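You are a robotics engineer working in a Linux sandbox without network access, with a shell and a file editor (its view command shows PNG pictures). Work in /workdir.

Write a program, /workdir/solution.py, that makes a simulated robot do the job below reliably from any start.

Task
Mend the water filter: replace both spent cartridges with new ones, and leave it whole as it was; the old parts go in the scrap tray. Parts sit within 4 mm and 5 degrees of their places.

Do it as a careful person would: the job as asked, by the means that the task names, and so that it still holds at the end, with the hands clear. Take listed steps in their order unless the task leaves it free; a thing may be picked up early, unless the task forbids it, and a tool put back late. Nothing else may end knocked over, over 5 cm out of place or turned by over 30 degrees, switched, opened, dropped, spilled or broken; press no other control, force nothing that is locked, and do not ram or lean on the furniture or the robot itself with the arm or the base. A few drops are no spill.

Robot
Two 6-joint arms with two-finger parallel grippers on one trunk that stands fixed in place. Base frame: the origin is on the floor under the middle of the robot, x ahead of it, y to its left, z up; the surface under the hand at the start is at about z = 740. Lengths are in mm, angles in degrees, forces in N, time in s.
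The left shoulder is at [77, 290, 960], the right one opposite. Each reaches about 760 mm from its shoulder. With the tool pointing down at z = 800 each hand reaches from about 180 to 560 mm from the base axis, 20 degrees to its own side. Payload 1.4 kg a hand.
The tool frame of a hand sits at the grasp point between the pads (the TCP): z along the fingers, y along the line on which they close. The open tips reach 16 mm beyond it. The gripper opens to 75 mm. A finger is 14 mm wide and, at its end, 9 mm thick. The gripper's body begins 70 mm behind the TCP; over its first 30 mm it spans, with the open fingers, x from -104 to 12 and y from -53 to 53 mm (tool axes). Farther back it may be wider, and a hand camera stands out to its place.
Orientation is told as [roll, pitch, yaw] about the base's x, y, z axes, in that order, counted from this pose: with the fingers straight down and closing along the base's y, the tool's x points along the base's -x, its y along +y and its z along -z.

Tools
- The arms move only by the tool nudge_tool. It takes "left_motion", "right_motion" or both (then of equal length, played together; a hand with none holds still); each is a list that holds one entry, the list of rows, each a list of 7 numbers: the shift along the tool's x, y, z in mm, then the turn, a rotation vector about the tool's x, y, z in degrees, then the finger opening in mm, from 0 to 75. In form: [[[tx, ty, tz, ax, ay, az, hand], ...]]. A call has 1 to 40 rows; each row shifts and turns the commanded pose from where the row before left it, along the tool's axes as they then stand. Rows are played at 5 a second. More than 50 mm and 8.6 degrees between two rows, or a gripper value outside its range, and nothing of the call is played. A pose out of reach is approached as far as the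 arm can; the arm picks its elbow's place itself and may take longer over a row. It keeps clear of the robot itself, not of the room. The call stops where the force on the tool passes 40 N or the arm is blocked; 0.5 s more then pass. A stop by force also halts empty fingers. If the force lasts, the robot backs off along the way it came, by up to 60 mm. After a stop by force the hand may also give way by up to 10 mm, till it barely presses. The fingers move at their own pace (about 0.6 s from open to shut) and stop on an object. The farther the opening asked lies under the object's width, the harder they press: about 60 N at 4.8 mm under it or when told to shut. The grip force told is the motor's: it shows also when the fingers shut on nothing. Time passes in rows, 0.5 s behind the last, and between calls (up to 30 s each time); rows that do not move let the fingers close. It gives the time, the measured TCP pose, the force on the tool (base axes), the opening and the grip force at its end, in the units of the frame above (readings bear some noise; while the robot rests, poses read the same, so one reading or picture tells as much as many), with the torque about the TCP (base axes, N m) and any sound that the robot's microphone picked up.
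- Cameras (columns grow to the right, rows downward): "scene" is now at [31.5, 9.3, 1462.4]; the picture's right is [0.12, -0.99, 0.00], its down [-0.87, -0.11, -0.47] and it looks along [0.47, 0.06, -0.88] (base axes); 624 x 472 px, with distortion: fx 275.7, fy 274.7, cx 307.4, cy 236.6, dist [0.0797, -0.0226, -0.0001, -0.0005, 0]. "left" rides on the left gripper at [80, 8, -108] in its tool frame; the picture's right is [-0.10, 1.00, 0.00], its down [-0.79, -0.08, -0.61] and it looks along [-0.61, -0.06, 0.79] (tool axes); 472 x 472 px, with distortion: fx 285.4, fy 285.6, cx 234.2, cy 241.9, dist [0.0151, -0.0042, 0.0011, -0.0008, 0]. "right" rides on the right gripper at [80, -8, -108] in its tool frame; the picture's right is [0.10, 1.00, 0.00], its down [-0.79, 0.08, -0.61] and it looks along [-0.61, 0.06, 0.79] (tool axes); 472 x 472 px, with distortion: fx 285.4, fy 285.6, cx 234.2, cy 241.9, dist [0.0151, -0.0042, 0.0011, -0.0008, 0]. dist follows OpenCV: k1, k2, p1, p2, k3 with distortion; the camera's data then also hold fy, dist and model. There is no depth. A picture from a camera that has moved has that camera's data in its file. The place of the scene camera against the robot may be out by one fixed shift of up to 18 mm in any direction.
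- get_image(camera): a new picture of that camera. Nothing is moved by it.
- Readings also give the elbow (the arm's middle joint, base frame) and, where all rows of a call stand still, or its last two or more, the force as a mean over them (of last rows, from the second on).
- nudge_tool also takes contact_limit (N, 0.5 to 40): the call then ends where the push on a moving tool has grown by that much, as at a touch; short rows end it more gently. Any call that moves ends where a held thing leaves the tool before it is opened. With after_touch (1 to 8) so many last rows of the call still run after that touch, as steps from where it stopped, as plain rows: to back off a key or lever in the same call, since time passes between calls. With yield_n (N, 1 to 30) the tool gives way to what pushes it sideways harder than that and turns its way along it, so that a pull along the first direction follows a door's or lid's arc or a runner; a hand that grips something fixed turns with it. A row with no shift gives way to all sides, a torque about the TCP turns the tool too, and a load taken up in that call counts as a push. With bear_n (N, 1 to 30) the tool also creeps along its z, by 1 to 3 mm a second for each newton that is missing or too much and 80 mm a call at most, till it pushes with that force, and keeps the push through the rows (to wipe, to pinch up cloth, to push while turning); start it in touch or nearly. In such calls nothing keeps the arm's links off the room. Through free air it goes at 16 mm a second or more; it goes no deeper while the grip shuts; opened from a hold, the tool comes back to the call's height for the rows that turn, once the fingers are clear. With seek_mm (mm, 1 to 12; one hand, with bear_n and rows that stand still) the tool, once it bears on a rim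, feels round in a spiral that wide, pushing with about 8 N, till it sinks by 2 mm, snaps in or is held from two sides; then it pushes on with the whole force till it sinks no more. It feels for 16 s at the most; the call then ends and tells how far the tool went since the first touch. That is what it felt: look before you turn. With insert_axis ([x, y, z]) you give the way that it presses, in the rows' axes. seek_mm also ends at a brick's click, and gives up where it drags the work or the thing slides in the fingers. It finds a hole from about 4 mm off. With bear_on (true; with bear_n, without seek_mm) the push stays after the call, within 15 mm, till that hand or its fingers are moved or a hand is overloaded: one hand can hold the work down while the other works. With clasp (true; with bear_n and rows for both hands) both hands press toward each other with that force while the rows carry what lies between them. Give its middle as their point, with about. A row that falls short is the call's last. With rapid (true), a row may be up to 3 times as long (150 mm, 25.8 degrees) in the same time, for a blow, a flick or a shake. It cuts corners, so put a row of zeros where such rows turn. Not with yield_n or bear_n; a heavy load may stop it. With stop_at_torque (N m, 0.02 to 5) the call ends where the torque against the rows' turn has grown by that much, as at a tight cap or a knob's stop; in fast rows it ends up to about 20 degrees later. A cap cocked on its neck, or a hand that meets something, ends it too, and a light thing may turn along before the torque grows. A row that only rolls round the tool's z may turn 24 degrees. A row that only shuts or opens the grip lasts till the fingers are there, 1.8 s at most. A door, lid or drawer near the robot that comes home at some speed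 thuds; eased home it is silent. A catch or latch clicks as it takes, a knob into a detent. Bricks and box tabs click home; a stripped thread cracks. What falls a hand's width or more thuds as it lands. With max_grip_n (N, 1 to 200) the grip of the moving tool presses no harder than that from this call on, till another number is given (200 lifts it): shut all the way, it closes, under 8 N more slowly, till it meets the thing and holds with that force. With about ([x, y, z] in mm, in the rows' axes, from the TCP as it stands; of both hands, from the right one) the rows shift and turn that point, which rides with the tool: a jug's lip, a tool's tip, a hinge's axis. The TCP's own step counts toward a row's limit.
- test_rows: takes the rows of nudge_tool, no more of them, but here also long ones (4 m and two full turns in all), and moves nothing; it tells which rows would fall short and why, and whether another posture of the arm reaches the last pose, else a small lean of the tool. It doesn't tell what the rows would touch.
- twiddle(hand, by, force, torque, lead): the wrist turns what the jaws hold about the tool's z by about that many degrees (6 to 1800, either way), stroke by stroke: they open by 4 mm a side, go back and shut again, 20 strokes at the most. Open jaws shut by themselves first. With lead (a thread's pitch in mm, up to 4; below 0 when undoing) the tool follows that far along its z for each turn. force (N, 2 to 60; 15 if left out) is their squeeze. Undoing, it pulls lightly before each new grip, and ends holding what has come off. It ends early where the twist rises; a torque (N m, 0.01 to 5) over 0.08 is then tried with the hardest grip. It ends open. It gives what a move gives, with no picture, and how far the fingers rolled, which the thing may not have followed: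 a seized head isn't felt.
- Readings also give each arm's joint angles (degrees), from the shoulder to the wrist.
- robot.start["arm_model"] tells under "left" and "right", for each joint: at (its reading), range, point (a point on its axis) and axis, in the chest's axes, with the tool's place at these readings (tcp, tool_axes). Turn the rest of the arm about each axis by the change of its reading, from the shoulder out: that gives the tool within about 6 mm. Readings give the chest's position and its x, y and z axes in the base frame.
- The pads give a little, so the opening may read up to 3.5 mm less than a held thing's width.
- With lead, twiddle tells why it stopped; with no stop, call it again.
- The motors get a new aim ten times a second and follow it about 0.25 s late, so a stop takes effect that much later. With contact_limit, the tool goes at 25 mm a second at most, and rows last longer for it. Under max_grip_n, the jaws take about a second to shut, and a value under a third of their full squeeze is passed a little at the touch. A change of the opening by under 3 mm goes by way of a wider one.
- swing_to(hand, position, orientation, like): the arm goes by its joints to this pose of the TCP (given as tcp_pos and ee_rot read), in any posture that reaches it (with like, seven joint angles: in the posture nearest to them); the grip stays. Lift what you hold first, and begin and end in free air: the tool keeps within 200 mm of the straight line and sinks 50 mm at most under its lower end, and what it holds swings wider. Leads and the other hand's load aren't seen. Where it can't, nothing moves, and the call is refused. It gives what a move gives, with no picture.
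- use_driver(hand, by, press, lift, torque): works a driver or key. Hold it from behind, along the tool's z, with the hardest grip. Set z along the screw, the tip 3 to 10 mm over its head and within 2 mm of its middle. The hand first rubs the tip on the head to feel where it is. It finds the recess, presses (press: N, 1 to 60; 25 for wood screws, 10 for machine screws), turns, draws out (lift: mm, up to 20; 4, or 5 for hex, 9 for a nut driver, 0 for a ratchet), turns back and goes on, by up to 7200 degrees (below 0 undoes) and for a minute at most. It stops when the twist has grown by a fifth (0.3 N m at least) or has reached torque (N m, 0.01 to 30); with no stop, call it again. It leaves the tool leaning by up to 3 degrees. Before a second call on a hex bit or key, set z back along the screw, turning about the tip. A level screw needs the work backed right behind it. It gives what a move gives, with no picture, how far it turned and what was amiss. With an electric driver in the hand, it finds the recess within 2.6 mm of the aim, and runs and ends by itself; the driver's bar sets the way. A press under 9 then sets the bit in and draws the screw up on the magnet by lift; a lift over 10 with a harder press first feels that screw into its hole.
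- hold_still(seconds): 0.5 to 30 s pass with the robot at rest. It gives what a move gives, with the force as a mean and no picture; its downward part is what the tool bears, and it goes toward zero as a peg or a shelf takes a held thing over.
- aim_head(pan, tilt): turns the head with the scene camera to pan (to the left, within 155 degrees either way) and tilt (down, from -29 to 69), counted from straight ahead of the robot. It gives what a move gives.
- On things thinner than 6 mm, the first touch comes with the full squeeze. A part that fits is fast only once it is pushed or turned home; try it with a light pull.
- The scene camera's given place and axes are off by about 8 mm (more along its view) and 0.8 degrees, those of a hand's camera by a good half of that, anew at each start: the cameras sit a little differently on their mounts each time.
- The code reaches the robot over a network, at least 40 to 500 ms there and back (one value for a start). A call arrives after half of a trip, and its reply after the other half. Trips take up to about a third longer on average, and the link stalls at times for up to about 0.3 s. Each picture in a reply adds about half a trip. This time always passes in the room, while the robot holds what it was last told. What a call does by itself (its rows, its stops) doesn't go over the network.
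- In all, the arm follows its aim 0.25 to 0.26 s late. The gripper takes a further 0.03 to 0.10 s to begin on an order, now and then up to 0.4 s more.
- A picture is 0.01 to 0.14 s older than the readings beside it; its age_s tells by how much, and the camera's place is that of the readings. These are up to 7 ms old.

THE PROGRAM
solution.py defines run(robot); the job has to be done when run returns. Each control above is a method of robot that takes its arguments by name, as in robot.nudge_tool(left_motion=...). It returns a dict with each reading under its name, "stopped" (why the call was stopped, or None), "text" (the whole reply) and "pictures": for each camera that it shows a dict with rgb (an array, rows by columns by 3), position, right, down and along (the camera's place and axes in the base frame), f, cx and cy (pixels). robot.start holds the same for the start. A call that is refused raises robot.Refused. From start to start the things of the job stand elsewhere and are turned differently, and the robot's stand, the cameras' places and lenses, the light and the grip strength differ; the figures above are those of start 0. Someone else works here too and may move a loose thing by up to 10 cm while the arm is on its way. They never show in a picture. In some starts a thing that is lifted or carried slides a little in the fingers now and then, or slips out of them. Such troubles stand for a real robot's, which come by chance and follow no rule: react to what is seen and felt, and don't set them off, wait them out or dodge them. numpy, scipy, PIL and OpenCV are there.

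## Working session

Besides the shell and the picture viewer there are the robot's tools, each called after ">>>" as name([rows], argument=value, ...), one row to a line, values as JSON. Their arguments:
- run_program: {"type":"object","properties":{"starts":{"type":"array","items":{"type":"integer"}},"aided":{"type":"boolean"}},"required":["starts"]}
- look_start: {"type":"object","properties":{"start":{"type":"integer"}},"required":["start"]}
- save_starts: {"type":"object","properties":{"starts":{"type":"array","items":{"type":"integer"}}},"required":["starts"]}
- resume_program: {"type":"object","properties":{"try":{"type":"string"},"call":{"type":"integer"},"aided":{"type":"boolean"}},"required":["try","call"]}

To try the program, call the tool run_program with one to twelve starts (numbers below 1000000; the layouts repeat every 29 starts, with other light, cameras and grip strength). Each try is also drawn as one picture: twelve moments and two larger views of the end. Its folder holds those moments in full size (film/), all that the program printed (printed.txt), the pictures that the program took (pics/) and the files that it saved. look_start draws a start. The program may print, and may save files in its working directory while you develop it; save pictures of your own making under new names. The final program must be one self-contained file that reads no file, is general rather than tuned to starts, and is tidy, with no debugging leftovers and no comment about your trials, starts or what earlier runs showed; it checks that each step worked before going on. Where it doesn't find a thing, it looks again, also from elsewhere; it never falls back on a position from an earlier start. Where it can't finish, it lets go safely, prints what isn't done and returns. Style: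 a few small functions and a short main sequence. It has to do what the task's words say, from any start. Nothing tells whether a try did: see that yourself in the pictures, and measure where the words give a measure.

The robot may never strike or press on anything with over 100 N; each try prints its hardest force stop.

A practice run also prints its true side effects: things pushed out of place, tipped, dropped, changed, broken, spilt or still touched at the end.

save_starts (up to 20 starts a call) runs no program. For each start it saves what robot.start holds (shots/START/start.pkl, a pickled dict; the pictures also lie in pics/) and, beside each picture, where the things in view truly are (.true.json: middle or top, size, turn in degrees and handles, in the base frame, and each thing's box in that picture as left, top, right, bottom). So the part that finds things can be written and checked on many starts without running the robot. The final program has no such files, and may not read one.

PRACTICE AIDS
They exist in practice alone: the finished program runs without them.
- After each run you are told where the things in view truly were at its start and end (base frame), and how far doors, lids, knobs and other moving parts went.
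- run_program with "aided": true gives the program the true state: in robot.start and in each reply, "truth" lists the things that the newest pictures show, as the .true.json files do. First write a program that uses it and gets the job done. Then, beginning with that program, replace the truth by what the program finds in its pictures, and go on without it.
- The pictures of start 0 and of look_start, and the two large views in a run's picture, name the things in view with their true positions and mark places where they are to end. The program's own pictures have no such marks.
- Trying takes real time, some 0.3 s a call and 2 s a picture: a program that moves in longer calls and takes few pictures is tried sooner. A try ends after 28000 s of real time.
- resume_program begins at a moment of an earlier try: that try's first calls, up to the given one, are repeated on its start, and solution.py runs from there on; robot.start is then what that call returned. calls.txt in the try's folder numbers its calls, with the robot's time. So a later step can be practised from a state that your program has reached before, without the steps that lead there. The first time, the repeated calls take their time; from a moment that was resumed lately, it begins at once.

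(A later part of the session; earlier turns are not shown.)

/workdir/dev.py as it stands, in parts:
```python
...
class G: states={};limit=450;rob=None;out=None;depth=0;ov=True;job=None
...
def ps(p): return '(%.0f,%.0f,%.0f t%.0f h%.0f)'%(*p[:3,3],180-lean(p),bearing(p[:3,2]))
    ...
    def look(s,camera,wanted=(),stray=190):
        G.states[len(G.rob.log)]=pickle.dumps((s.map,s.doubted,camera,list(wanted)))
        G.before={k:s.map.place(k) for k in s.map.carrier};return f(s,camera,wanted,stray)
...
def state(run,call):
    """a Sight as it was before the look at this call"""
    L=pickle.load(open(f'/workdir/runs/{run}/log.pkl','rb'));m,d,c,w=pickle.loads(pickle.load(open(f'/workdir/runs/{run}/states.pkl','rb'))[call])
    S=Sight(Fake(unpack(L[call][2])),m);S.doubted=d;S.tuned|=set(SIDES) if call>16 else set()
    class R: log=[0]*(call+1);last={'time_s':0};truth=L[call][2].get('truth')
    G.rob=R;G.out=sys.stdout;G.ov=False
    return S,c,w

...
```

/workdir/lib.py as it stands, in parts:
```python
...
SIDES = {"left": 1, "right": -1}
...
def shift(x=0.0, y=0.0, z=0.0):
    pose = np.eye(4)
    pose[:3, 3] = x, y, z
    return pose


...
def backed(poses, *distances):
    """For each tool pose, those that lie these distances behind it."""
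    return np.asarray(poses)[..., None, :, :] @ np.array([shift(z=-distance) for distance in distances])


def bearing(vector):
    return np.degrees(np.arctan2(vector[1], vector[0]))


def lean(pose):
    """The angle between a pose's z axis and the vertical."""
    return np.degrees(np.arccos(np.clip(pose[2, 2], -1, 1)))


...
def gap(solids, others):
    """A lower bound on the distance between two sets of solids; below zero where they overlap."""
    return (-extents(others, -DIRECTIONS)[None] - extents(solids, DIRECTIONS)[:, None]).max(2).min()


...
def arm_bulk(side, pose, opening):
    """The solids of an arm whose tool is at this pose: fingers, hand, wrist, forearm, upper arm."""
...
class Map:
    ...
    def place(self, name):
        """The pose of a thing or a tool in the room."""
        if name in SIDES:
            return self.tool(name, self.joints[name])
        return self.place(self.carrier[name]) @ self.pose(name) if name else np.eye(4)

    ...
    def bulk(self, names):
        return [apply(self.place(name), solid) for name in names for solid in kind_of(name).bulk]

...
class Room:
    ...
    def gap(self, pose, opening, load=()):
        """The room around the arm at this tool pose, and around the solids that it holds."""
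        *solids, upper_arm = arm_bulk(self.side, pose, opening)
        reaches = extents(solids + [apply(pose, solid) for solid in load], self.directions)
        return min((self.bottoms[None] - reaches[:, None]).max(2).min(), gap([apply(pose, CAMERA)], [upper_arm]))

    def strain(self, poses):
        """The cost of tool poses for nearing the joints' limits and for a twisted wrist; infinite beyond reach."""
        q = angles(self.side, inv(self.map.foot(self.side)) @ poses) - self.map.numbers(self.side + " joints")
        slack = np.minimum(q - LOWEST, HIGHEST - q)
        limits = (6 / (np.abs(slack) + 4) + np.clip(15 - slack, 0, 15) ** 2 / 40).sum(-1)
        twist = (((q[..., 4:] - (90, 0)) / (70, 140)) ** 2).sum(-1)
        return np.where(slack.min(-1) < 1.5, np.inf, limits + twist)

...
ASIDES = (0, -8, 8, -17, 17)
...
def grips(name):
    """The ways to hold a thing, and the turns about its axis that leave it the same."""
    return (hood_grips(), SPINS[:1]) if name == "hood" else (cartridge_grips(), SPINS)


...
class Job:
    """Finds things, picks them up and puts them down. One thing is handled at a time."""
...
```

```bash
cd /workdir && cat src/p1.py src/p2.py; ls runs/052_start262/ov | tail -8
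```

```text
"""Replace the two spent cartridges of the water filter and put its hood back.

The cameras fit outline models of the parts (pictures, sight). One Kalman filter turns
these fits into the places of the parts and into a calibration of the two arms (map).
Grips, viewpoints and ways are chosen from the map (planning, handling). Each step of
the job is checked, and tried again in another way after a trouble; see run at the end.

Lengths are in mm, angles in degrees, forces in N; poses are 4 x 4 matrices.
"""
import itertools
from collections import namedtuple
from contextlib import suppress

import cv2
import numpy as np
from numpy.linalg import inv, norm
from scipy.linalg import block_diag
from scipy.spatial import ConvexHull
from scipy.spatial.transform import Rotation

TABLE = 740.0
UP = np.array([0.0, 0.0, 1.0])
SIDES = {"left": 1, "right": -1}
DIRECTIONS = np.array([(np.cos(rise) * np.cos(angle), np.cos(rise) * np.sin(angle), np.sin(rise))
                       for rise in np.radians(np.arange(-90, 91, 10))
                       for angle in np.linspace(0, 2 * np.pi, 1 + int(59 * np.cos(rise)), endpoint=False)])


class Trouble(Exception):
    """A step did not work."""


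# ---------------------------------------------------------------- geometry

def turn(x=0.0, y=0.0, z=0.0):
    """The pose that turns by this rotation vector."""
    pose = np.eye(4)
    pose[:3, :3] = cv2.Rodrigues(np.radians([x, y, z]))[0]
    return pose


def shift(x=0.0, y=0.0, z=0.0):
    pose = np.eye(4)
    pose[:3, 3] = x, y, z
    return pose


def from_six(six):
    return shift(*six[:3]) @ turn(*six[3:])


def to_six(pose):
    """The shift and the rotation vector of a pose."""
    return np.r_[pose[:3, 3], np.degrees(cv2.Rodrigues(pose[:3, :3].copy())[0].ravel())]


def apply(pose, points):
    return np.asarray(points) @ pose[:3, :3].T + pose[:3, 3]


def backed(poses, *distances):
    """For each tool pose, those that lie these distances behind it."""
    return np.asarray(poses)[..., None, :, :] @ np.array([shift(z=-distance) for distance in distances])


def bearing(vector):
    return np.degrees(np.arctan2(vector[1], vector[0]))


def lean(pose):
    """The angle between a pose's z axis and the vertical."""
    return np.degrees(np.arccos(np.clip(pose[2, 2], -1, 1)))


def between(start, end, step=35.0, angle=6.0):
    """Poses along the straight way from start to end, without the start."""
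    way, spin = end[:3, 3] - start[:3, 3], to_six(inv(start) @ end)[3:]
    count = int(max(1, np.ceil(norm(way) / step), np.ceil(norm(spin) / angle)))
    return [shift(*way * k / count) @ start @ turn(*spin * k / count) for k in range(1, count + 1)]


# -------------------------------------------------------------- kinematics

DOWN = np.diag([-1.0, 1.0, -1.0, 1.0])
WRIST = np.array([-44.0, 0.0, -166.3])
LOWEST = np.array([-148.0, -75.0, 24.0, -88.0, 2.0, -118.0])
HIGHEST = np.array([173.0, 118.0, 150.0, 88.0, 178.0, 118.0])


def tool_at(point, heading, tilt):
    """A tool pose with level jaws whose fingers are tilted from straight down toward the heading."""
    return shift(*point) @ turn(z=heading) @ turn(y=-tilt) @ DOWN


def shoulder(side):
    return np.array([60.0, 300.0 * SIDES[side], 960.0])


def chain(side, q):
    """The tool's pose at these joint angles, and a point on and the axis of each joint."""
    sign = SIDES[side]
    links = [shoulder(side), (20, 0, 0), (0, 0, 264), (245, 0, 60), (0, 0, -74), (0, 0, 0)]
    axes = np.array([(0, 0, -sign), (0, 1, 0), (0, 1, 0), (0, 1, 0), (sign, 0, 0), (0, 0, sign)], float)
    pose, points = np.eye(4), []
    for k, angle in enumerate(q - np.array([0, 0, 90, 90, 90, 0])):
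        pose = pose @ shift(*links[k]) @ turn(*axes[k] * angle)
        points.append(pose[:3, 3])
        axes[k] = pose[:3, :3] @ axes[k]
    return pose @ DOWN @ shift(*-WRIST), np.array(points), axes


def angles(side, poses):
    """The joint angles for one or many tool poses; beyond reach the elbow comes out straight."""
    sign, axes = SIDES[side], np.moveaxis((poses @ DOWN)[..., :3, :3], (-2, -1), (0, 1))
    x, y, z = np.moveaxis(poses[..., :3, :] @ np.r_[WRIST, 1] - shoulder(side), -1, 0)
    swing = np.arctan2(y, x)
    ahead = np.cos(swing) * axes[0] + np.sin(swing) * axes[1]
    across = np.cos(swing) * axes[1] - np.sin(swing) * axes[0]
    pitch = np.arctan2(ahead[2], axes[2, 2])
    out, up = np.hypot(x, y) - 20 + 74 * np.sin(pitch), z + 74 * np.cos(pitch)
    upper, fore = 264.0, np.hypot(245, 60)
    bend = np.arccos(np.clip((out ** 2 + up ** 2 - upper ** 2 - fore ** 2) / (2 * upper * fore), -1, 1))
    lift = np.arctan2(out, up) - np.arctan2(fore * np.sin(bend), upper + fore * np.cos(bend))
    elbow = bend + np.arctan2(60, 245)
    aside, roll = np.arcsin(np.clip(-across[2], -1, 1)), np.arctan2(across[0], across[1])
    joints = [-sign * swing, lift, elbow, pitch - lift - elbow + np.pi, np.pi / 2 + sign * aside, sign * roll]
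    return np.degrees(np.stack(joints, -1))


def levers(side, q, point):
    """The torque on each joint, in N m, for each N along x, y and z at a point of the tool."""
    pose, points, axes = chain(side, q)
    return np.cross(axes, apply(pose, point) - points) / 1000


def read_tool(reply, side):
    roll, pitch, yaw = reply[side + "_ee_rot"]
    return shift(*reply[side + "_tcp_pos"]) @ turn(z=yaw) @ turn(y=pitch) @ turn(x=roll) @ DOWN


# ------------------------------------------------------------------ shapes
# A solid is the convex hull of its corners. The looks of a thing are solids with a colour,
# its bulk is what the arms keep clear of, and its stances are the ways it may rest on the
# table: (pose, turns about the vertical, spread).

Kind = namedtuple("Kind", "looks bulk stances weight", defaults=[0])


def lathe(*rings, x=0.0, count=40):
    """An upright round solid from rings (radius, height)."""
    around = (np.arange(count) + 0.5) * 2 * np.pi / count
    return np.vstack([np.c_[x + r * np.cos(around), r * np.sin(around), np.full(count, z)] for r, z in rings])


def slab(length, width, bottom, top, radius, taper=0.0):
    """A block with rounded upright edges."""
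    corners = lathe((radius - taper, bottom), (radius, top), count=16)
    corners[:, :2] += np.sign(corners[:, :2]) * (length / 2 - radius, width / 2 - radius)
    return corners


def box(xs, ys, zs):
    return np.array(list(itertools.product(xs, ys, zs)), float)


def rod(start, end, radius):
    ball = lathe((0.5, -0.87), (1, 0), (0.5, 0.87), count=8) * radius
    return np.vstack([ball + start, ball + end])


def jaws(parts, opening):
    """The solids of both fingers, from those of one."""
    return [(np.array(part) + (0, opening / 2, 0)) * (1, side, 1) for part in parts for side in (1, -1)]


def cartridge(colour):
    """A cartridge, counted from the middle of its cap."""
    looks = [(lathe((21.7, -8.1), (21.7, 5.9), (19.4, 8.4)), "blue"), (lathe((21.8, -84.7), (21.8, -8.1)), colour)]
    stances = [(shift(z=100.5), [0], (12, 12, 4, 0.7, 0.7, 0)),
               (shift(z=23) @ turn(y=90), range(0, 360, 20), (3, 12, 12, 12, 4, 0))]
    stances += [(shift(z=height) @ turn(y=angle), range(0, 360, 20), (12, 12, 12, 12, 12, 0))
                for height, angle in ((48, 70), (76, 45), (60, 90))]
    stances += [(shift(z=138), [0], (12, 12, 8, 6, 6, 0))]
    return Kind(looks, [lathe((22, -84), (22, 8.5), count=16), lathe((7, -100.5), (7, -84), count=8)], stances, 1.0)


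def leaflet():
    """The leaning card with the two blue circles of its drawing; the wall stands behind it."""
    card = shift(0, -94, 1) @ turn(x=61)
    circles = [(apply(card, lathe((19.5, 0), x=x) + (0, 67, 0)), "blue") for x in (48.5, 116.5)]
    sheet = apply(card, box((-210, 210), (0, 303), [0]))
    bulk = [np.vstack([sheet, box((-210, 210), [97], [0])]), box((-900, 900), (120, 200), (0, 700))]
    return Kind(circles + [(sheet, "white")], bulk, [(np.eye(4), range(-114, -60, 6), FLAT)])


FLAT = (15, 15, 0.3, 0.1, 0.1, 8)
NUDGED = (2, 2, 0, 0, 0, 1.5)
SOCKETS = [shift(37, 0, 130.5), shift(-37, 0, 130.5)]
HOOD_SEAT = shift(z=30)
KINDS = {
    "tray": Kind([(slab(141, 171, 0, 29, 13.5, taper=2.6), "red")],
                 [box((x * 64, x * 71), (-86, 86), (0, 30)) for x in (1, -1)]
                 + [box((-71, 71), (y * 79, y * 86), (0, 30)) for y in (1, -1)],
                 [(np.eye(4), range(0, 360, 12), FLAT)]),
    "filter": Kind([(lathe((20.6, 41.6), (20.6, 44.9), x=x), "blue") for x in (37, -37)]
                   + [(slab(125.2, 50.4, 30.4, 41.6, 0.3), "grey")],
                   [box((-82, 126), (-45, 45), (0, 30)), box((-63, 63), (-25, 25), (30, 45)),
                    box((93, 107), (-56, 28), (30, 177))],
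                   [(np.eye(4), range(-160, -15, 8), FLAT)]),
    "hood": Kind([(slab(59, 12, 121, 139, 2), "black"), (slab(134, 58.5, 0, 119.2, 3), "clear")],
                 [box((-30, 30), (-7, 7), (121, 139)), box((-68, 68), (-30, 30), (0, 121))],
                 [(np.eye(4), range(0, 360, 10), (15, 15, 1, 0.3, 0.3, 8)),
                  (shift(z=40), range(0, 360, 10), (15, 15, 15, 8, 8, 8))]
                 + [(shift(z=29.3) @ turn(x=x), range(0, 360, 12), (15, 6, 15, 6, 8, 6)) for x in (90, -90)], 2.0),
    "leaflet": leaflet(),
    "holder": Kind([(slab(151, 71, 0, 5, 2), "grey")],
                   [box((-75, 75), (-35, 35), (0, 5))] + [lathe((17, 5), (17, 22), x=x, count=12) for x in (37, -37)],
                   [(np.eye(4), range(0, 360, 12), FLAT)]),
    "spent": cartridge("brown"),
    "fresh": cartridge("white"),
}

FINGER_LOOKS = [[(8, 0, 13.8), (8, 2.2, 13.8), (0.8, 0, 15.6), (0.8, 1.2, 15.6), (-5.2, 0, 13.7),
                 (8, 7.2, -13.7), (8, 1, -13.7), (-21, 0.5, -2.2)],
                [(8, 9.1, -17.7), (8, 22.8, -50.7), (8, 12, -50.7), (8, 4, -17.7)]]
FINGER_WAIST = [(8, 0, -14), (8, 7.5, -14), (-33, 0, -14), (-33, 3, -14)]
FINGER_BULK = [[(8, 0, 14), (8, 2.5, 14), (1, 0, 16), (-5, 0, 14)] + FINGER_WAIST,
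               FINGER_WAIST + [(8, 23, -51), (8, 23, -70), (8, 2, -70), (-84, 2, -64)]]
CAMERA = box((58, 102), (-28, 28), (-130, -90))
HAND_BULK = [box((-104, 12), (-56, 56), (-100, -60)), box((-84, 0), (-42, 42), (-200, -100)),
             box((0, 70), (-15, 15), (-135, -105)), CAMERA]


def kind_of(name):
    return KINDS[name.split()[0]]


def foot_of(name):
    return np.array([0, 0, kind_of(name).bulk[-1][:, 2].min()])


def extents(solids, directions):
    """How far each solid reaches in each direction."""
    starts = np.cumsum([0] + [len(solid) for solid in solids[:-1]])
    return np.maximum.reduceat(np.float32(np.vstack(solids) @ directions.T), starts)


def gap(solids, others):
    """A lower bound on the distance between two sets of solids; below zero where they overlap."""
    return (-extents(others, -DIRECTIONS)[None] - extents(solids, DIRECTIONS)[:, None]).max(2).min()


def hand_bulk(pose, opening):
    return [apply(pose, solid) for solid in jaws(FINGER_BULK, opening) + HAND_BULK]


def arm_bulk(side, pose, opening):
    """The solids of an arm whose tool is at this pose: fingers, hand, wrist, forearm, upper arm."""
    _, (_, base, elbow, pitch, wrist, _), axes = chain(side, angles(side, pose))
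    knuckle = elbow + np.cross(pitch - elbow, axes[2]) / 4
    motor = wrist + axes[4] * SIDES[side] * 70
    links = [rod(wrist, motor, 40), rod(pitch, wrist, 52), rod(knuckle, pitch, 46), rod(base, elbow, 55)]
    return hand_bulk(pose, opening) + links


218.jpg
224.jpg
230.jpg
236.jpg
242.jpg
248.jpg
254.jpg
260.jpg
```

View /workdir/runs/052_start262/ov/224.jpg

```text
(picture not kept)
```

```bash
cd /workdir && cat > blk1.py <<'E'
from dev import *
import sys
def load(run,call):
    S,c,w=state(run,call);S.look(c,w);m=S.map
    job=Job.__new__(Job);job.map=m;job.sight=S;job.troubles=0;return job
if __name__=='__main__':
  job=load(sys.argv[1],int(sys.argv[2]));m=job.map;name=sys.argv[3]
  for k in m.carrier:
    P=m.place(k);print(k,P[:3,3].round(),'x h%.0f'%bearing(P[:3,0]),'z h%.0f l%.0f'%(bearing(P[:3,2]),lean(P)),m.carrier[k])
  print({k:round(float(gap(m.bulk([name]),m.bulk([k]))),1) for k in m.carrier if k!=name})
  holds,spins=grips(name);spins=np.vstack([spins@shift(y=a) for a in ASIDES])
  for side in SIDES:
    room=job.room(side,name)
    for g in holds:
        paths=backed(m.place(name)@spins@g.pose,0,40,80,0);paths[:,3,2,3]+=55
        st=room.strain(paths).max(1);ok=np.where(st<np.inf)[0]
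        if not len(ok): continue
        gs=np.array([min(room.gap(p,62) for p in paths[i]) for i in ok]);i=ok[gs.argmax()]
        p=paths[i][0];sol=arm_bulk(side,p,62)
        w=min(((gap([s],m.bulk([k])),j,k) for j,s in enumerate(sol) for k in m.carrier if k!=name))
        if gs.max()>-15: print(side,ps(g.pose),len(ok),'best gap %.1f'%gs.max(),ps(p),'aside',ASIDES[i//24],'strain %.1f'%st[i],'%.1f %d %s'%w, 'table %.1f'%(np.vstack(sol)[:,2].min()-740))
E
python3 blk1.py 052_start262 224 'fresh 2'; ls runs | grep -E '_start(206|146|192)$'
```

```text
224    0  =look left fir let fr2 ERR 
filter [495.  43. 739.] x h-103 z h-3 l0 None
spent 1 [ 422. -223.  767.] x h-92 z h-92 l90 None
spent 2 [ 525. -240.  767.] x h-90 z h-90 l89 None
hood [ 560. -522.  740.] x h-118 z h95 l0 None
tray [ 480. -191.  740.] x h-91 z h66 l0 None
leaflet [709.  25. 742.] x h-92 z h-8 l1 None
holder [524. 249. 740.] x h-114 z h-90 l0 None
fresh 1 [486.   7. 869.] x h-103 z h-3 l0 filter
fresh 2 [597.  67. 762.] x h85 z h85 l90 None
{'filter': 25.6, 'spent 1': 172.7, 'spent 2': 118.5, 'hood': 414.5, 'tray': 90.6, 'leaflet': -4.8, 'holder': 102.6, 'fresh 1': 63.1}
left (-1,0,-23 t55 h0) 24 best gap -13.1 (606,44,775 t54 h-50) aside -17 strain 1.3 -15.6 4 leaflet table -11.3
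left (-1,0,-23 t70 h0) 24 best gap -5.0 (595,45,763 t24 h-59) aside 0 strain 1.5 -12.8 1 leaflet table 0.1
left (-1,0,-16 t55 h0) 24 best gap -12.7 (607,51,775 t54 h-50) aside -17 strain 1.3 -15.3 4 leaflet table -11.2
left (-1,0,-16 t70 h0) 24 best gap -5.4 (595,52,763 t24 h-59) aside 0 strain 1.5 -13.3 1 leaflet table 0.2
left (2,0,-46 t50 h180) 24 best gap -6.8 (592,22,763 t42 h-78) aside 0 strain 1.2 -12.6 0 leaflet table -0.6
left (-4,0,-50 t65 h0) 24 best gap -4.7 (605,16,774 t38 h-48) aside -17 strain 1.3 -11.6 1 leaflet table 5.7
left (-4,0,-51 t80 h0) 22 best gap -0.5 (583,17,764 t18 h-38) aside 8 strain 2.2 -2.8 1 leaflet table 0.6
right (-2,0,-54 t125 h0) 23 best gap -10.8 (599,13,766 t38 h65) aside -8 strain 0.9 -17.8 1 leaflet table 1.6
038_start146
040_start192
041_start146
041_start192
043_start206
```

```bash
cd /workdir && for r in 040_start192 041_start146 043_start206; do echo == $r; grep -n -E 'TROUBLE|left the tool' runs/$r/trace.txt | head -5 | cut -c1-120; grep '=look' runs/$r/trace.txt | tail -12 | cut -c1-110 | awk 'NR%3==0'; done; sed -n 1,400p src/p5.py
```

```text
== 040_start192
183:183  373    !! stopped in row 7 (left hand): the held thing left the tool; the commanded pose is now the measured on
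184:183  373    TROUBLE the left arm was stopped
193:192  385    TROUBLE no hand can take fresh 2
197:196  392    TROUBLE no hand can take fresh 2
201:200  398    TROUBLE no hand can take fresh 2
139  301   =look right fir sp1 try let hor fr1(1,-2,-1|1)[in hand [-1.6 -0.1  8.2] l0] ERR 
147  312   =look left fir hod try let fr1[in hand [-1.1 -0.2  8.2] l1] ERR hood(3,-5,-1|2)
165  336    =look right fir sp1 try let hor fr1 fr2 ERR 
192  385   =look left fir let fr2(-1,3,-13|3) ERR fresh2(2,-4,-13|-5)
== 041_start146
104: 93  210   !! stopped in row 9 (right hand): the held thing left the tool; the commanded pose is now the measured on
105: 93  210   TROUBLE the right arm was stopped
114:102  226    TROUBLE no hand can take spent 2
120:108  237    TROUBLE no hand can take spent 2
126:114  247    TROUBLE no hand can take spent 2
 86  194     =look right fir let hor fr1 ERR 
108  237   =look left fir sp2(-1,3,3|1) let ERR spent2(-4,-3,1|-1) leaflet(-1,-4,1|-1)
126  267   =look left fir sp2 let hor(-1,-2,0|0) fr2 ERR spent2(-2,-4,-0|-1) leaflet(-1,-5,1|-1)
144  296   =look left fir sp2(-1,1,1|1) fr2 ERR spent2(-3,-3,1|-1)
== 043_start206
187:167  413    !! stopped in row 9 (left hand): the held thing left the tool; the commanded pose is now the measured on
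188:167  413    TROUBLE the left arm was stopped
222:202  509   TROUBLE not found: fresh 2
229:209  522    TROUBLE no hand can take fresh 2
261:242  603   TROUBLE not found: fresh 2
348  876   =look right fir sp1 try let DOUBT {'fresh 2'} ERR leaflet(2,3,2|1)
354  892   =look right fir sp2 hod try DOUBT {'fresh 2'} ERR spent2(5,1,1|1) hood(6,-2,-0|1)
365  915   =look left fir let hor DOUBT {'fresh 2'} ERR 
371  936   =look left fir hod let fr2(-1,1,1|1) ERR hood(6,-2,-1|1) fresh2(18,34,-3|-4)
# ------------------------------------------------------------------- sight

SPENT, FRESH = ["spent 1", "spent 2"], ["fresh 1", "fresh 2"]
THINGS = ["filter", "tray", "leaflet", "holder", "hood"] + FRESH + SPENT
MOUNTED = dict(zip(SPENT + ["hood"], SOCKETS + [HOOD_SEAT]))
WEIGHTS = {"white": 0.5, "grey": 0.5, "clear": 0.2}
ENOUGH = 0.62
CELL = 10
GRID = box(range(160, 800, CELL), range(-900, 600, CELL), [TABLE])


def quality(found, looks):
    """The share of an outline that the picture bears out; faint edges count less."""
    weights = np.array([WEIGHTS.get(colour, 1) for _, colour in looks])
    return (found.agreed @ weights) / (found.shown @ weights + 6)


def even_quality(found):
    """The share of an outline that the picture bears out, with each solid counting the same."""
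    return np.mean(found.agreed / (found.shown + 6))


def onto_ray(pose, point, origin, ray):
    """Slide a pose over the table until a point of it lies on a ray."""
    point = apply(pose, point)
    return shift(*origin + ray * (point[2] - origin[2]) / min(ray[2], -0.01) - point) @ pose


def promise(view, pose, layers, depth):
    """A quick rating of a pose: are the colours right just inside its outline, and other outside?"""
    spots, normals, colours, _ = outline(view, pose, layers)
    pixels, step = view.project(apply(pose, spots)), normals * depth
    change = view.image[view.cells(pixels - step)] - view.image[view.cells(pixels + step)]
    plain = contrast(change[:, None], colours)[:, 0] > np.where(np.isin(colours, PALE), 0.04, 0.07)
    right = view.shows(colours, pixels - step) & plain
    return right.sum() / (len(right) + 3)


def telling(view, pose, looks, others, hidden):
    """The layers of a thing that have the colour by which it is sought."""
    layers = layered(view, pose, looks, others, hidden)
    return [layer for layer in layers if layer[1] == layers[0][1]]


def in_view(view, pose, looks, others):
    """Is most of the outline of a thing's telling solids unhidden?"""
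    shown = outline(view, pose, telling(view, pose, looks, others, view.hidden))[0]
    return len(shown) > 4 + 0.55 * len(outline(view, pose, telling(view, pose, looks, [], view.hidden * 0))[0])


class Sight:
    """Takes pictures and keeps the map up to date with them.

    It also knows which points of the grid were seen bare, and which things were missed where the map has them.
    """

    def __init__(self, robot, world):
        self.robot, self.map = robot, world
        self.bare, self.doubted, self.stray = np.zeros(len(GRID), bool), set(), 190
        self.tuned = {"scene"}

    def parts(self, name):
        """The things that move as one with this one, with their poses from it."""
        if name != "filter":
            return {name: np.eye(4)}
        mounted = {part: self.map.pose(part) for part in self.map.load(name)} if name in self.map.slot else MOUNTED
        return {**mounted, name: np.eye(4)}

    def looks(self, name):
        """The coloured solids of a thing and its parts, those of its telling colour first."""
        looks = [(apply(pose, corners), colour) for part, pose in self.parts(name).items()
                 for corners, colour in kind_of(part).looks]
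        return sorted(looks, key=lambda solid: solid[1] != kind_of(name).looks[0][1])

    def others(self, view, name, shade=None):
        """The solids of all other things in the camera's frame; with a shade, only those of that colour."""
        eye = inv(self.map.eye(view))
        places = {other: eye @ self.map.place(other) for other in self.map.carrier if other not in self.parts(name)}
        return [apply(places[other], corners) for other in places for corners, colour in kind_of(other).looks
                if colour == shade or not shade and colour != "clear"]

    def picture(self, camera):
        for side in SIDES:
            self.map.loosen(side + " play", PLAY / 4)
        return View(camera, self.robot.get_image(camera=camera)["pictures"][camera])

    def lock_on(self, view, name, looks, seeds, enough):
        """Fit something from several starts around where it is expected, and learn from the best fit."""
        expected, slopes = self.map.expect(view, name)
        doubt = slopes @ self.map.cov @ slopes.T * 4
        fits = [fit(view, seed @ expected, looks, [], doubt, 14) for seed in seeds]
        found = max(fits, key=lambda found: quality(found, looks))
        return quality(found, looks) > enough and self.map.learn(expected, slopes, found, 60)

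    def check_camera(self, side):
        """Find how a hand's camera sits, from the outline of its own fingers."""
        looks = [(corners, "black") for corners in jaws(FINGER_LOOKS, self.map.width[side])]
        seeds = [shift(*seed) for seed in itertools.product((-4, 4), (-4, 4), (-9, 0, 9))]
        return self.lock_on(self.picture(side), side, looks, seeds, 0.4)

    def tune(self, view):
        """An arm's errors are large at first: its camera is trusted only once it has found the filter."""
        if view.camera not in self.tuned:
            seeds = [turn(*seed) for seed in itertools.product(range(-8, 9, 4), repeat=2)]
            locked = "filter" in self.map.carrier and self.lock_on(view, "filter", self.looks("filter"), seeds, ENOUGH)
            if locked or self.search(view, "filter"):
                self.tuned.add(view.camera)
        return view.camera in self.tuned

    def hide_arms(self, view):
        eye = inv(self.map.eye(view))
        for side in SIDES:
            solids = arm_bulk(side, self.map.place(side), self.map.width[side])
            for solid in solids[:5] if side == view.camera else solids:
                view.paint(view.hidden, apply(eye, solid))

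    def note_bare_table(self, view):
        cells = view.cells(view.project(apply(inv(self.map.eye(view)), GRID)))
        white = view.masks[COLOURS.index("white")][cells] & (view.image[cells].mean(1) > 0.8)
        self.bare |= white & (view.hidden[cells] == 0)

    def bareness(self, point, radius):
        """The share of a disc on the table that was seen bare."""
        return self.bare[norm((GRID - point)[:, :2], axis=1) < radius].sum() / (np.pi * (radius / CELL) ** 2)

    def look(self, camera, wanted=(), stray=190):
        """Take a picture, follow the things in it and seek the wanted ones that far around; gives the things seen."""
        view, self.stray = self.picture(camera), stray
        self.hide_arms(view)
        if not self.tune(view):
            return []
        known = [name for name in THINGS if name in self.map.carrier and self.map.carrier[name] != "filter"]
        scores = {name: self.follow(view, name) for name in known}
        seen = [name for name in scores if scores[name] == 1]
        for name in THINGS:
            if name not in seen and not self.map.carrier.get(name):
                due = name not in scores or self.should_show(view, name)
                missed = due and scores.get(name, 1) < 0.35
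                if missed:
                    self.doubted.add(name)
                if (missed or name in wanted and (due or name in self.doubted)) and self.search(view, name):
                    seen.append(name)
        for name in self.map.load(None):
            self.map.ground(name)
        self.note_bare_table(view)
        seen = [part for name in seen for part in self.parts(name)]
        self.doubted -= set(seen)
        return seen

    def should_show(self, view, name):
        return in_view(view, inv(self.map.eye(view)) @ self.map.place(name), self.looks(name), self.others(view, name))

    def refit_slid(self, view, name, expected, doubt, found):
        """Try whether a held thing has slid or swung in the fingers; gives the better fit."""
        looks, others, slides = self.looks(name), self.others(view, name), self.map.slides(name)
        fits = [fit(view, expected @ from_six(seed @ slides), looks, others, doubt + slides.T @ slides * 30, 12)
                for seed in itertools.product((0, 7, 14, 22, 30), (-12, 0, 12))]
        slid = max(fits, key=even_quality)
        if even_quality(slid) > max(even_quality(found) + 0.08, 0.5):
            self.map.give(name, 10)
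            return slid
        return found

    def follow(self, view, name):
        """Fit a thing where the map has it; gives 1 if it is there, else the quality of the fit."""
        looks, others, held = self.looks(name), self.others(view, name), self.map.carrier[name]
        spread = kind_of(name).stances[0][2]
        if held:
            self.map.give(name, 0.7)
        expected, slopes = self.map.expect(view, name)
        doubt = slopes @ self.map.cov @ slopes.T * 4 + np.diag(spread) ** 2 / (400 if held else 50)
        reach = min(3 + np.sqrt(np.trace(doubt[:3, :3])) * view.focal[0] / norm(expected[:3, 3]) / 2, 16)
        found = fit(view, expected, looks, others, doubt, reach)
        if held == view.camera and quality(found, looks) < 0.8:
            found = self.refit_slid(view, name, expected, doubt, found)
        trusted = held or reach < 10 or in_view(view, found.pose, looks, others)
        if quality(found, looks) < (0.5 if held else ENOUGH) or not trusted:
            return quality(found, looks)
        if self.map.learn(expected, slopes, found):
            return 1
        if held in (None, view.camera):
            self.map.set(name, np.full(6, 4) if held else spread, self.map.place(name), held)
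        return int(self.map.learn(*self.map.expect(view, name), found))

    def patches(self, view, name):
        """Rays to the patches of a thing's telling colour that nothing else accounts for, and their scale."""
        (corners, colour), eye = self.looks(name)[0], self.map.eye(view)
        scale = np.ptp(corners, axis=0)[:2].mean() * view.focal[0] / max(eye[2, 3] - TABLE - 60, 100) / 4
        taken = view.hidden.copy()
        for points in self.others(view, name, colour):
            view.paint(taken, points)
        blurred = cv2.GaussianBlur(np.float32(view.masks[COLOURS.index(colour)] & (taken == 0)), (0, 0), scale)
        peaks = (blurred == cv2.dilate(blurred, np.ones((9, 9)))) & (blurred > 0.08) & (blurred < 0.97)
        peaks = sorted(np.argwhere(peaks), key=lambda peak: -blurred[tuple(peak)])
        return [eye[:3, :3] @ view.ray(peak[::-1]) for peak in peaks[:14]], scale

    def plausible(self, name, place):
        """A thing is on the table, not turned round or far from where the map has it, and no mere drawing."""
        known = self.map.place(name) if name in self.map.carrier else shift(*place[:3, 3]) @ turn(z=-90)
        near = norm((place - known)[:2, 3]) < self.stray and (name in SPENT + FRESH or place[:3, 0] @ known[:3, 0] > 0)
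        real = name not in FRESH or "leaflet" in self.map.carrier
        return near and real and 150 < place[0, 3] < 850 and abs(place[1, 3]) < 850

    def candidates(self, view, name):
        """Fits of a thing in each of its stances on the patches of its colour: (score, fit, guess, spread)."""
        looks, others, eye = self.looks(name), self.others(view, name), self.map.eye(view)
        rays, scale = self.patches(view, name)
        middles = [corners.mean(0) for corners, colour in looks if colour == looks[0][1]][:2]
        slack = 0.7 if view.camera in self.tuned else np.repeat((100, 16), 3)

        def rating(guess):
            return promise(view, guess, layered(view, guess, looks, [], view.hidden), 1 + scale / 3)

        for rank, (stance, turns, spread) in enumerate(kind_of(name).stances):
            guesses = [onto_ray(shift(z=TABLE) @ turn(z=angle) @ stance, middle, eye[:3, 3], ray)
                       for ray, middle, angle in itertools.product(rays, middles, turns)]
            guesses = [inv(eye) @ guess for guess in guesses if self.plausible(name, guess)]
            for guess in sorted(guesses, key=rating)[-8:]:
                found = fit(view, guess, looks, others, np.diag(np.square(spread) + slack), max(4, scale))
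                yield quality(found, looks) - 0.03 * rank, found, eye @ guess, np.array(spread)

    def search(self, view, name):
        """Seek a thing anywhere in a view; gives whether it was found."""
        looks, others = self.looks(name), self.others(view, name)
        fits = sorted(self.candidates(view, name), key=lambda item: -item[0])
        for score, found, guess, spread in fits:
            if (score > max(ENOUGH, fits[0][0] - 0.15) and in_view(view, found.pose, looks, others)
                    and self.has_room(name, self.map.eye(view) @ found.pose)
                    and promise(view, found.pose, telling(view, found.pose, looks, others, view.hidden), 2) > 0.6):
                return self.record(view, name, found, guess, spread)
        return False

    def has_room(self, name, place):
        """Could a thing be at this place without being inside another? Some things fit into the hood."""
        rest = [other for other in self.map.carrier if other not in self.parts(name)
                and not ("hood" in (name, other) and {name, other} & {"filter", *SPENT, *FRESH})]
        return not rest or gap([apply(place, solid) for solid in kind_of(name).bulk], self.map.bulk(rest)) > -15

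    def record(self, view, name, found, guess, spread):
        """Take in a thing found by a search: where the map had it after all, or at a new place."""
        if name in self.map.carrier and self.map.learn(*self.map.expect(view, name), found):
            return True
        parts, step = self.parts(name), to_six(inv(guess) @ self.map.eye(view) @ found.pose)
        self.map.set(name, spread * np.where(spread > 5, 4, 1), guess @ from_six(step * (spread > 5)))
        for part in list(parts)[:-1]:
            self.map.set(part, np.zeros(6), self.map.place(name) @ parts[part], name)
        return self.map.learn(*self.map.expect(view, name), found, np.inf)
```

```bash
cd /workdir && python3 blk1.py 040_start192 192 'fresh 2' 2>&1 | tail -22; python3 blk1.py 041_start146 108 'spent 2' 2>&1 | tail -22;  python3 blk1.py 043_start206 371 'fresh 2' 2>&1 | tail -22; sed -n 186,232p runs/043_start206/trace.txt | cut -c1-130
```

```text
hood [ 398. -564.  739.] x h-118 z h94 l0 None
tray [ 325. -234.  739.] x h-90 z h-83 l0 None
leaflet [555. -56. 742.] x h-90 z h1 l1 None
holder [295. 185. 740.] x h-97 z h-93 l0 None
fresh 1 [373. -58. 870.] x h-91 z h12 l0 filter
fresh 2 [431. 155. 767.] x h-39 z h-35 l85 None
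{'filter': 72.1, 'spent 1': 303.6, 'spent 2': 334.6, 'hood': 622.1, 'tray': 295.3, 'leaflet': 15.8, 'holder': 15.7, 'fresh 1': 175.5}
left (-4,0,-50 t65 h0) 15 best gap -7.3 (385,176,763 t35 h93) aside -8 strain 2.9 -9.0 4 leaflet table -5.7
left (-4,0,-51 t80 h0) 35 best gap 5.6 (396,195,775 t30 h67) aside 17 strain 0.7 14.5 4 leaflet table 5.6
left (-4,0,-52 t95 h0) 45 best gap 10.3 (378,171,766 t10 h-37) aside -17 strain 0.5 24.2 4 leaflet table 10.3
left (-3,0,-53 t110 h0) 50 best gap 9.3 (378,172,766 t25 h-36) aside -17 strain 0.6 29.2 1 holder table 9.3
left (-2,0,-54 t125 h0) 26 best gap 4.7 (378,173,769 t42 h-54) aside -17 strain 4.7 22.4 7 holder table 4.7
right (-1,0,-23 t70 h0) 20 best gap -12.7 (418,178,777 t46 h78) aside 17 strain 1.0 -15.0 4 leaflet table 4.6
right (-4,0,-50 t65 h0) 20 best gap -0.3 (394,192,778 t47 h85) aside 17 strain 1.0 -2.7 4 leaflet table 5.4
right (3,0,-46 t65 h180) 22 best gap 2.6 (400,193,774 t35 h93) aside -17 strain 1.2 1.0 7 leaflet table 3.4
right (-4,0,-51 t80 h0) 22 best gap 5.6 (396,195,775 t30 h67) aside 17 strain 1.0 14.5 4 leaflet table 5.6
right (4,0,-47 t80 h180) 22 best gap 5.1 (399,193,774 t30 h67) aside -17 strain 1.0 33.6 2 holder table 5.1
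right (-4,0,-52 t95 h0) 22 best gap 4.4 (395,196,774 t31 h37) aside 17 strain 1.0 41.3 3 holder table 4.4
right (4,0,-48 t95 h180) 22 best gap 6.0 (398,194,775 t31 h37) aside -17 strain 1.0 25.2 2 holder table 6.0
right (-3,0,-53 t110 h0) 22 best gap 2.9 (395,197,773 t38 h14) aside 17 strain 1.3 32.0 4 holder table 2.9
right (4,0,-49 t110 h180) 20 best gap 2.8 (397,194,775 t38 h14) aside -17 strain 1.3 2.8 4 holder table 6.8
right (-2,0,-54 t125 h0) 21 best gap 2.3 (394,198,773 t48 h-2) aside 17 strain 2.2 14.5 7 holder table 2.3
hood [ 518. -562.  739.] x h-120 z h148 l0 None
tray [ 476. -196.  740.] x h-91 z h24 l0 None
leaflet [707.  18. 741.] x h-93 z h8 l0 None
holder [525. 246. 740.] x h-115 z h-91 l0 None
fresh 1 [422. 285. 840.] x h-0 z h32 l1 None
fresh 2 [596. 112. 761.] x h138 z h-42 l91 None
{'filter': 30.4, 'spent 1': 213.1, 'hood': 505.7, 'tray': 143.3, 'leaflet': -8.1, 'holder': 96.7, 'fresh 1': 218.4, 'fresh 2': -5.7}
left (-1,0,-28 t45 h0) 33 best gap -4.4 (613,71,798 t49 h-56) aside -17 strain 1.0 -9.7 4 leaflet table 24.4
left (-1,0,-22 t45 h0) 33 best gap -3.6 (615,77,801 t49 h-56) aside -17 strain 1.0 -9.2 4 leaflet table 26.9
left (-1,0,-23 t55 h0) 31 best gap -1.9 (619,76,798 t37 h-43) aside -17 strain 0.9 -10.5 1 leaflet table 26.9
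left (-1,0,-23 t70 h0) 25 best gap -1.5 (619,76,798 t38 h-18) aside -17 strain 0.8 -11.5 1 leaflet table 25.5
left (-1,0,-15 t45 h0) 33 best gap -3.2 (617,83,804 t49 h-56) aside -17 strain 1.0 -8.7 4 leaflet table 29.9
left (-1,0,-16 t55 h0) 32 best gap -1.7 (621,82,801 t37 h-43) aside -17 strain 0.9 -10.6 1 leaflet table 29.9
left (-1,0,-16 t70 h0) 25 best gap -2.0 (621,82,801 t38 h-18) aside -17 strain 0.8 -11.6 1 leaflet table 28.4
left (-4,0,-49 t50 h0) 33 best gap -5.8 (605,54,791 t49 h-49) aside -17 strain 0.9 -5.8 2 fresh 2 table 16.7
left (2,0,-46 t50 h180) 15 best gap 2.8 (601,64,779 t37 h-51) aside 0 strain 1.5 -7.3 0 leaflet table 6.6
left (-4,0,-50 t65 h0) 25 best gap 1.3 (609,52,789 t37 h-26) aside -17 strain 0.8 -7.3 1 leaflet table 16.9
left (3,0,-46 t65 h180) 22 best gap 3.4 (605,60,784 t37 h-26) aside 8 strain 1.1 -8.6 0 leaflet table 12.7
left (-4,0,-51 t80 h0) 23 best gap 3.3 (609,51,788 t42 h-3) aside -17 strain 0.9 -8.2 1 leaflet table 15.4
left (4,0,-47 t80 h180) 20 best gap -2.9 (600,62,780 t29 h9) aside 0 strain 1.2 -11.9 0 leaflet table 13.6
right (-3,0,-53 t110 h0) 28 best gap -6.9 (600,57,777 t46 h58) aside 0 strain 0.7 -17.7 1 leaflet table 15.9
right (-2,0,-54 t125 h0) 25 best gap -8.6 (593,59,776 t60 h77) aside 8 strain 1.0 -14.1 1 leaflet table -8.6
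371    0  =look left fir hod let fr2(-1,1,1|1) ERR hood(6,-2,-1|1) fresh2(18,34,-3|-4)
filter [454. -34. 739.] x h-83 z h-41 l0 None
spent 1 [ 447. -313.  765.] x h-90 z h-90 l90 None
spent 2 [ 565. -316.  766.] x h92 z h-89 l91 None
hood [ 441. -601.  739.] x h-120 z h122 l0 None
tray [ 503. -280.  739.] x h-89 z h-10 l0 None
leaflet [ 716. -108.  742.] x h-90 z h-0 l1 None
holder [553. 169. 740.] x h-97 z h120 l0 None
fresh 1 [459. -71. 870.] x h-83 z h-41 l0 filter
fresh 2 [661. 159. 763.] x h170 z h170 l88 None
{'filter': 181.9, 'spent 1': 402.4, 'spent 2': 362.9, 'hood': 695.1, 'tray': 352.3, 'leaflet': 20.1, 'holder': 62.7, 'fresh 1': 261.3}
166  388   hand_over fresh 2
167  413    !! stopped in row 9 (left hand): the held thing left the tool; the commanded pose is now the measured one None 
167  413    TROUBLE the left arm was stopped
167  413  recover 
170  417   =jaws 0 F[-4  1 -2] w0.0
171  419   =jaws 62 F[-5  0 -1] w62.5
173  421  install 
174  426   =travel (527,207,892 t40 h-11) l miss [-0.1  0.4 -4.3] [-0.1  0.5 -0.1] F[2 0 0] w62.5
175  426   =look left let hor DOUBT {'fresh 2'} ERR 
176  431   =travel (433,226,1042 t25 h-11) l miss [ 3.5  0.4 -0.4] [-0.2 -0.2  0. ] F[-1  0  0] w62.5
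177  431   =look left fir let hor DOUBT {'fresh 2'} ERR 
178  437   =travel (250,420,1040 t10 h30) l miss [0.2 0.5 2.3] [-0.  -0.2  0.1] F[ 0 -2  0] w62.5
179  437   =look scene fir sp1 sp2(1,1,0|0) try let hor DOUBT {'fresh 2'} ERR spent2(3,1,2|1)
180  443   =travel (568,156,916 t25 h24) l miss [ 0.3  0.3 -4.1] [-0.   0.6  0.3] F[ 4 -2  0] w62.5
181  443   =look left hor DOUBT {'fresh 2'} ERR 
182  450   =travel (431,173,910 t40 h25) l miss [ 1.5  0.9 -2.5] [-0.2  0.7  0. ] F[ 1  1 -1] w62.5
183  450   =look left hor DOUBT {'fresh 2'} ERR 
184  457   =travel (458,15,934 t25 h4) l miss [ 1.7  0.6 -2. ] [-0.2  0.2 -0.2] F[0 0 1] w62.5
185  457   =look left fir let hor DOUBT {'fresh 2'} ERR 
186  464   =travel (262,197,934 t25 h18) l miss [ 0.9 -1.8  1.7] [ 0.  -0.1  0.2] F[ 0 -1  1] w62.5
187  464   =look left fir let hor DOUBT {'fresh 2'} ERR 
188  468   =travel (259,34,934 t25 h-11) l miss [ 0.1  0.9 -4.5] [-0.6  0.4 -0.2] F[ 0 -1 -1] w62.5
189  468   =look left fir try let hor DOUBT {'fresh 2'} ERR 
190  477   =travel (250,420,1040 t10 h30) l miss [ 1.2 -0.4  1.9] [-0.  -0.1  0.2] F[-1  0 -1] w62.5
191  482   =travel (481,-253,934 t25 h47) r miss [2.1 1.  1.1] [ 0.3 -0.2  0.4] F[ 2  1 -1] w55.9
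192  482   =look right fir sp1 try let DOUBT {'fresh 2'} ERR 
193  487   =travel (289,-259,934 t25 h55) r miss [-3.6 -0.5  2.2] [ 0.2 -0.   0.2] F[-2 -1 -1] w55.9
194  487   =look right fir try let DOUBT {'fresh 2'} ERR 
195  492   =travel (425,-467,971 t25 h20) r miss [-1.2 -0.6  1.2] [-0.2  0.2  0.2] F[ 2 -2  2] w55.9
196  492   =look right hod try let DOUBT {'fresh 2'} ERR hood(5,-4,0|2)
197  497   =travel (295,-436,946 t12 h9) r miss [-0.7  0.8  3.3] [ 0.4 -0.9  0.1] F[-4  3 -1] w55.9
198  497   =look right fir hod try let DOUBT {'fresh 2'} ERR hood(5,-3,0|2)
199  503   =travel (464,-633,934 t25 h-22) r miss [-2.9  4.4  0.5] [-0.1  0.9  0.4] F[-4  4 -2] w55.9
200  503   =look right hod DOUBT {'fresh 2'} ERR hood(5,-3,0|1)
201  509   =travel (226,-626,910 t40 h-18) r miss [-2.   1.9  2.9] [ 0.4 -0.   0.3] F[0 1 0] w55.9
202  509   =look right hod DOUBT {'fresh 2'} ERR hood(5,-3,0|1)
202  509   TROUBLE not found: fresh 2
202  509  recover 
206  514  install 
207  518   =travel (250,-420,1040 t10 h-30) r miss [-0.7  2.2  6.4] [-0.6 -1.4  0.2] F[-1  2  0] w55.9
208  522   =travel (498,213,860 t55 h-11) l miss [-2.5  0.6 -4.8] [ 0.5  1.  -0.3] F[0 0 0] w62.5
209  522   =look left let hor fr2(35,-29,-2|178) ERR fresh2(24,30,-3|-1)
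209  522   pick fresh 2
209  522    TROUBLE no hand can take fresh 2
209  522  recover 
213  530  install 
214  534   =travel (559,182,891 t40 h-13) l miss [ 2.9  2.3 -2.6] [-0.   0.  -0.2] F[-2  1  0] w62.5
```

```bash
cd /workdir && cat mont.py; cat fuzz.py; cat sim.py | head -80
```

```text
import sys,cv2,numpy as np
def mont(files,out,cols=3,scale=1.0,crop=None,labels=None):
    ims=[]
    for i,f in enumerate(files):
        im=cv2.imread(f) if isinstance(f,str) else f.copy()
        if crop: im=im[crop[1]:crop[3],crop[0]:crop[2]]
        im=cv2.resize(im,None,fx=scale,fy=scale,interpolation=cv2.INTER_CUBIC if scale>=1 else cv2.INTER_AREA)
        lab=labels[i] if labels else (f[-28:] if isinstance(f,str) else str(i))
        cv2.putText(im,lab,(3,14),0,0.45,(0,255,255),1)
        ims.append(im)
    h=max(i.shape[0] for i in ims); w=max(i.shape[1] for i in ims)
    rows=(len(ims)+cols-1)//cols
    M=np.zeros((rows*h,cols*w,3),np.uint8)
    for k,im in enumerate(ims):
        M[k//cols*h:k//cols*h+im.shape[0],k%cols*w:k%cols*w+im.shape[1]]=im
    cv2.imwrite(out,M)
if __name__=='__main__':
    mont(sys.argv[4:],sys.argv[1],int(sys.argv[2]),float(sys.argv[3]))
"""kinematic planner test on random layouts"""
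import sys;A=sys.argv[1:];sys.argv=sys.argv[:1]+[a for a in A if a=='-v']
import sim
from sim import *
def blk(n,p): return [apply(p,s) for s in kind_of(n).bulk]
def layout(seed):
    g=np.random.default_rng(seed);t=np.array([g.choice([335,385,435,485]),g.choice([-340,-290,-240,-240,-190,-140]),740.])
    at=lambda x,y,a:shift(*t+(x,y,0))@turn(z=a)
    while 1:
        P={'tray':at(0,0,-90),'filter':at(g.uniform(-50,50),g.uniform(213,262),np.clip(g.normal(-88,15),-120,-55)),
           'leaflet':at(g.uniform(205,236),g.uniform(120,271),g.normal(-90,2)),'holder':at(35,440,-90)}
        lying=g.random()<.35
        if lying: P['holder']=at(g.uniform(-27,60),g.uniform(419,448),g.normal(-90,12))
        if all(gap(blk(a,P[a]),blk(b,P[b]))>3 for a in P for b in P if a<b): break
    for n in FRESH:
        while 1:
            lie=lying and n==FRESH[1]
            p=at(g.uniform(-105,205),g.uniform(330 if lie or g.random()<.5 else 100,530),g.uniform(0,360))
            p=p@(shift(46,0,22)@turn(y=90) if lie else STANDING)
            if all(gap(blk(n,p),blk(b,P[b]))>(2 if lie else 25 if b!='holder' else 10) for b in P): P[n]=p;break
    return P
def show(P):
    return 'tray %s filt %s %.0f '%(P['tray'][:2,3],P['filter'][:2,3],bearing(P['filter'][:3,0]))+' '.join('%s l%.0f h%.0f'%(apply(P[n],(0,0,-46))[:2],lean(P[n]),bearing(P[n][:3,2])) for n in FRESH)
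if __name__=='__main__':
    seeds=range(int(A[1]),int(A[2])) if A[0]=='r' else [int(a) for a in A if a!='-v']
    for seed in seeds:
        P=layout(seed);sim.true_poses=lambda i:P;print('seed',seed,show(P));lib.CHANCE=np.random.default_rng(0);sim.main(0)
"""kinematic test of the planner on true layouts"""
from off import *
import os
def true_poses(i):
    T=lay.things(i);g=lambda n:[t for t in T if t['name']==n];P={}
    h=g('filter hood')[0];P['filter']=shift(*h['centre'][:2],740)@turn(z=h['yaw'])
    t=g('scrap tray');P['tray']=shift(*t[0]['centre'][:2],740)@turn(z=t[0]['yaw'])
    old=pickle.load(open(f'v/poses{i}.pkl','rb')) if os.path.exists(f'v/poses{i}.pkl') else {}
    fix=P['filter']@inv(old['filter']) if old else None
    for n,k in(('leaflet','filter leaflet'),('holder','cartridge holder')):
        t=g(k)
        if t: P[n]=shift(*t[0]['centre'][:2],740)@turn(z=t[0]['yaw'])
        elif n in old: P[n]=fix@old[n]
        elif n=='leaflet': P[n]=shift(h['centre'][0]+215,h['centre'][1],740)@turn(z=-90)
    for k,t in enumerate(g('fresh cartridge')):
        p=shift(*t['centre'])@shift(z=46)
        if t['tilt']>5:
            o=min((old[n] for n in FRESH),key=lambda o:norm(apply(o,(0,0,-46))-t['centre']));p=o.copy();p[:3,3]+=t['centre']-apply(o,(0,0,-46))
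        P[FRESH[k]]=p
    return P
class SimRobot:
    class Refused(Exception): pass
    def __init__(s,start): s.start=start
class SimSight(Sight):
    def check_camera(s,side): return True
    def look(s,camera,wanted=(),stray=0):
        if camera!="scene" and len(s.job.eyes)==2 and camera==s.job.eyes[1] and not s.job.notes[-1].startswith("eye") and s.map.load(s.job.eyes[0]): p=s.map.place(camera);s.job.notes.append("eye t%.0f h%.0f"%(180-lean(p),bearing(p[:3,2])))
        m=s.map;s.job.looks+=1;s.tuned|=set(SIDES)
        if not m.carrier:
            for n,p in s.P.items(): m.set(n,np.zeros(6),p)
            for n,p in MOUNTED.items(): m.set(n,np.zeros(6),m.place('filter')@p,'filter')
            f=s.P['filter'][:3,3];t=s.P['tray'][:3,3]
            s.bare=(GRID[:,0]>f[0]-120)&(GRID[:,0]<f[0]+300)&(GRID[:,1]<f[1]+380)&(GRID[:,1]>t[1]-350)
        return list(m.carrier)
class SimArm(Arm):
    def follow(s,goals,fine=1,force=0):
        s.job.rows+=len(goals)+3;s.job.calls+=1
        for q in goals:
            if np.minimum(q-LOWEST,HIGHEST-q).min()<-3: print('   OUT OF RANGE',s.side,q);break
        s.map.joints[s.side]=goals[-1];return np.zeros(6)
    def anchor(s): pass
    def push(s,f,p): s.heard='snap';s.move(shift(z=-8*(f>4.5))@s.pose())
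    def jaws(s,o):
        s.opening=o;s.job.rows+=4
        s.map.width[s.side]=o if o else s.job.nextw
def patch(job,V):
    og=job.grasp
    def grasp(arm,name,grip,spin):
        job.nextw=grip.width;p=job.map.place(name)@spin@grip.pose
        job.notes.append('%s:%s%s t%.0f h%.0f'%(name[:2],arm.side[0],'LOW' if grip.pose[2,3]<-40 and name!='hood' else 'w%d'%grip.width if name=='hood' else 'SH' if grip.pose[2,3]>-20 else 'M' if grip.pose[2,3]>-26 else '',180-lean(p),bearing(p[:3,2])))
        og(arm,name,grip,spin)
    job.grasp=grasp
    orl=job.release
    def release(arm):
        p=arm.pose();job.notes.append('->(%.0f,%.0f) t%.0f h%.0f l%.0f|'%(*p[:2,3],180-lean(p),bearing(p[:3,2]),lean(job.map.place(arm.held()))))
        n=arm.held();P=job.map.place(n)
        if n=='hood' : P[2,3]=770 if P[2,3]>750 else 740
        elif n in FRESH: P[2,3]-=2
        else: P[2,3]+=4
        job.map.set(n,np.zeros(6),P,arm.side)
        orl(arm)
    job.release=release
_route=Room.route
def route(s,goal,opening,load):
    t=time.time()
    try: r=_route(s,goal,opening,load)
    except Trouble:
        p=s.map.place(s.side);print('   route fail',s.side,p[:3,3],'gap %.1f'%s.gap(p,opening,load),s.map.joints[s.side],'->',goal[:3,3],'gap %.1f'%s.gap(goal,opening,load),s.map.reading(s.side,goal));raise
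    if VERB: print('   route',s.side,len(r),'%.1fs'%(time.time()-t),goal[:3,3],s.map.reading(s.side,goal))
    return r
Room.route=route
VERB='-v' in sys.argv
def persist(job,step,*names):
    try: step(job,*names)
    except Trouble as t: print('   FAIL',step.__name__,names,t);return str(t)
lib.persist=persist
def main(i,V=False):
    st=pickle.load(open(f'shots/{i}/start.pkl','rb'));lib.Sight,lib.Arm=SimSight,SimArm
    J=lib.Job;holder=[]
    def make(robot):
```

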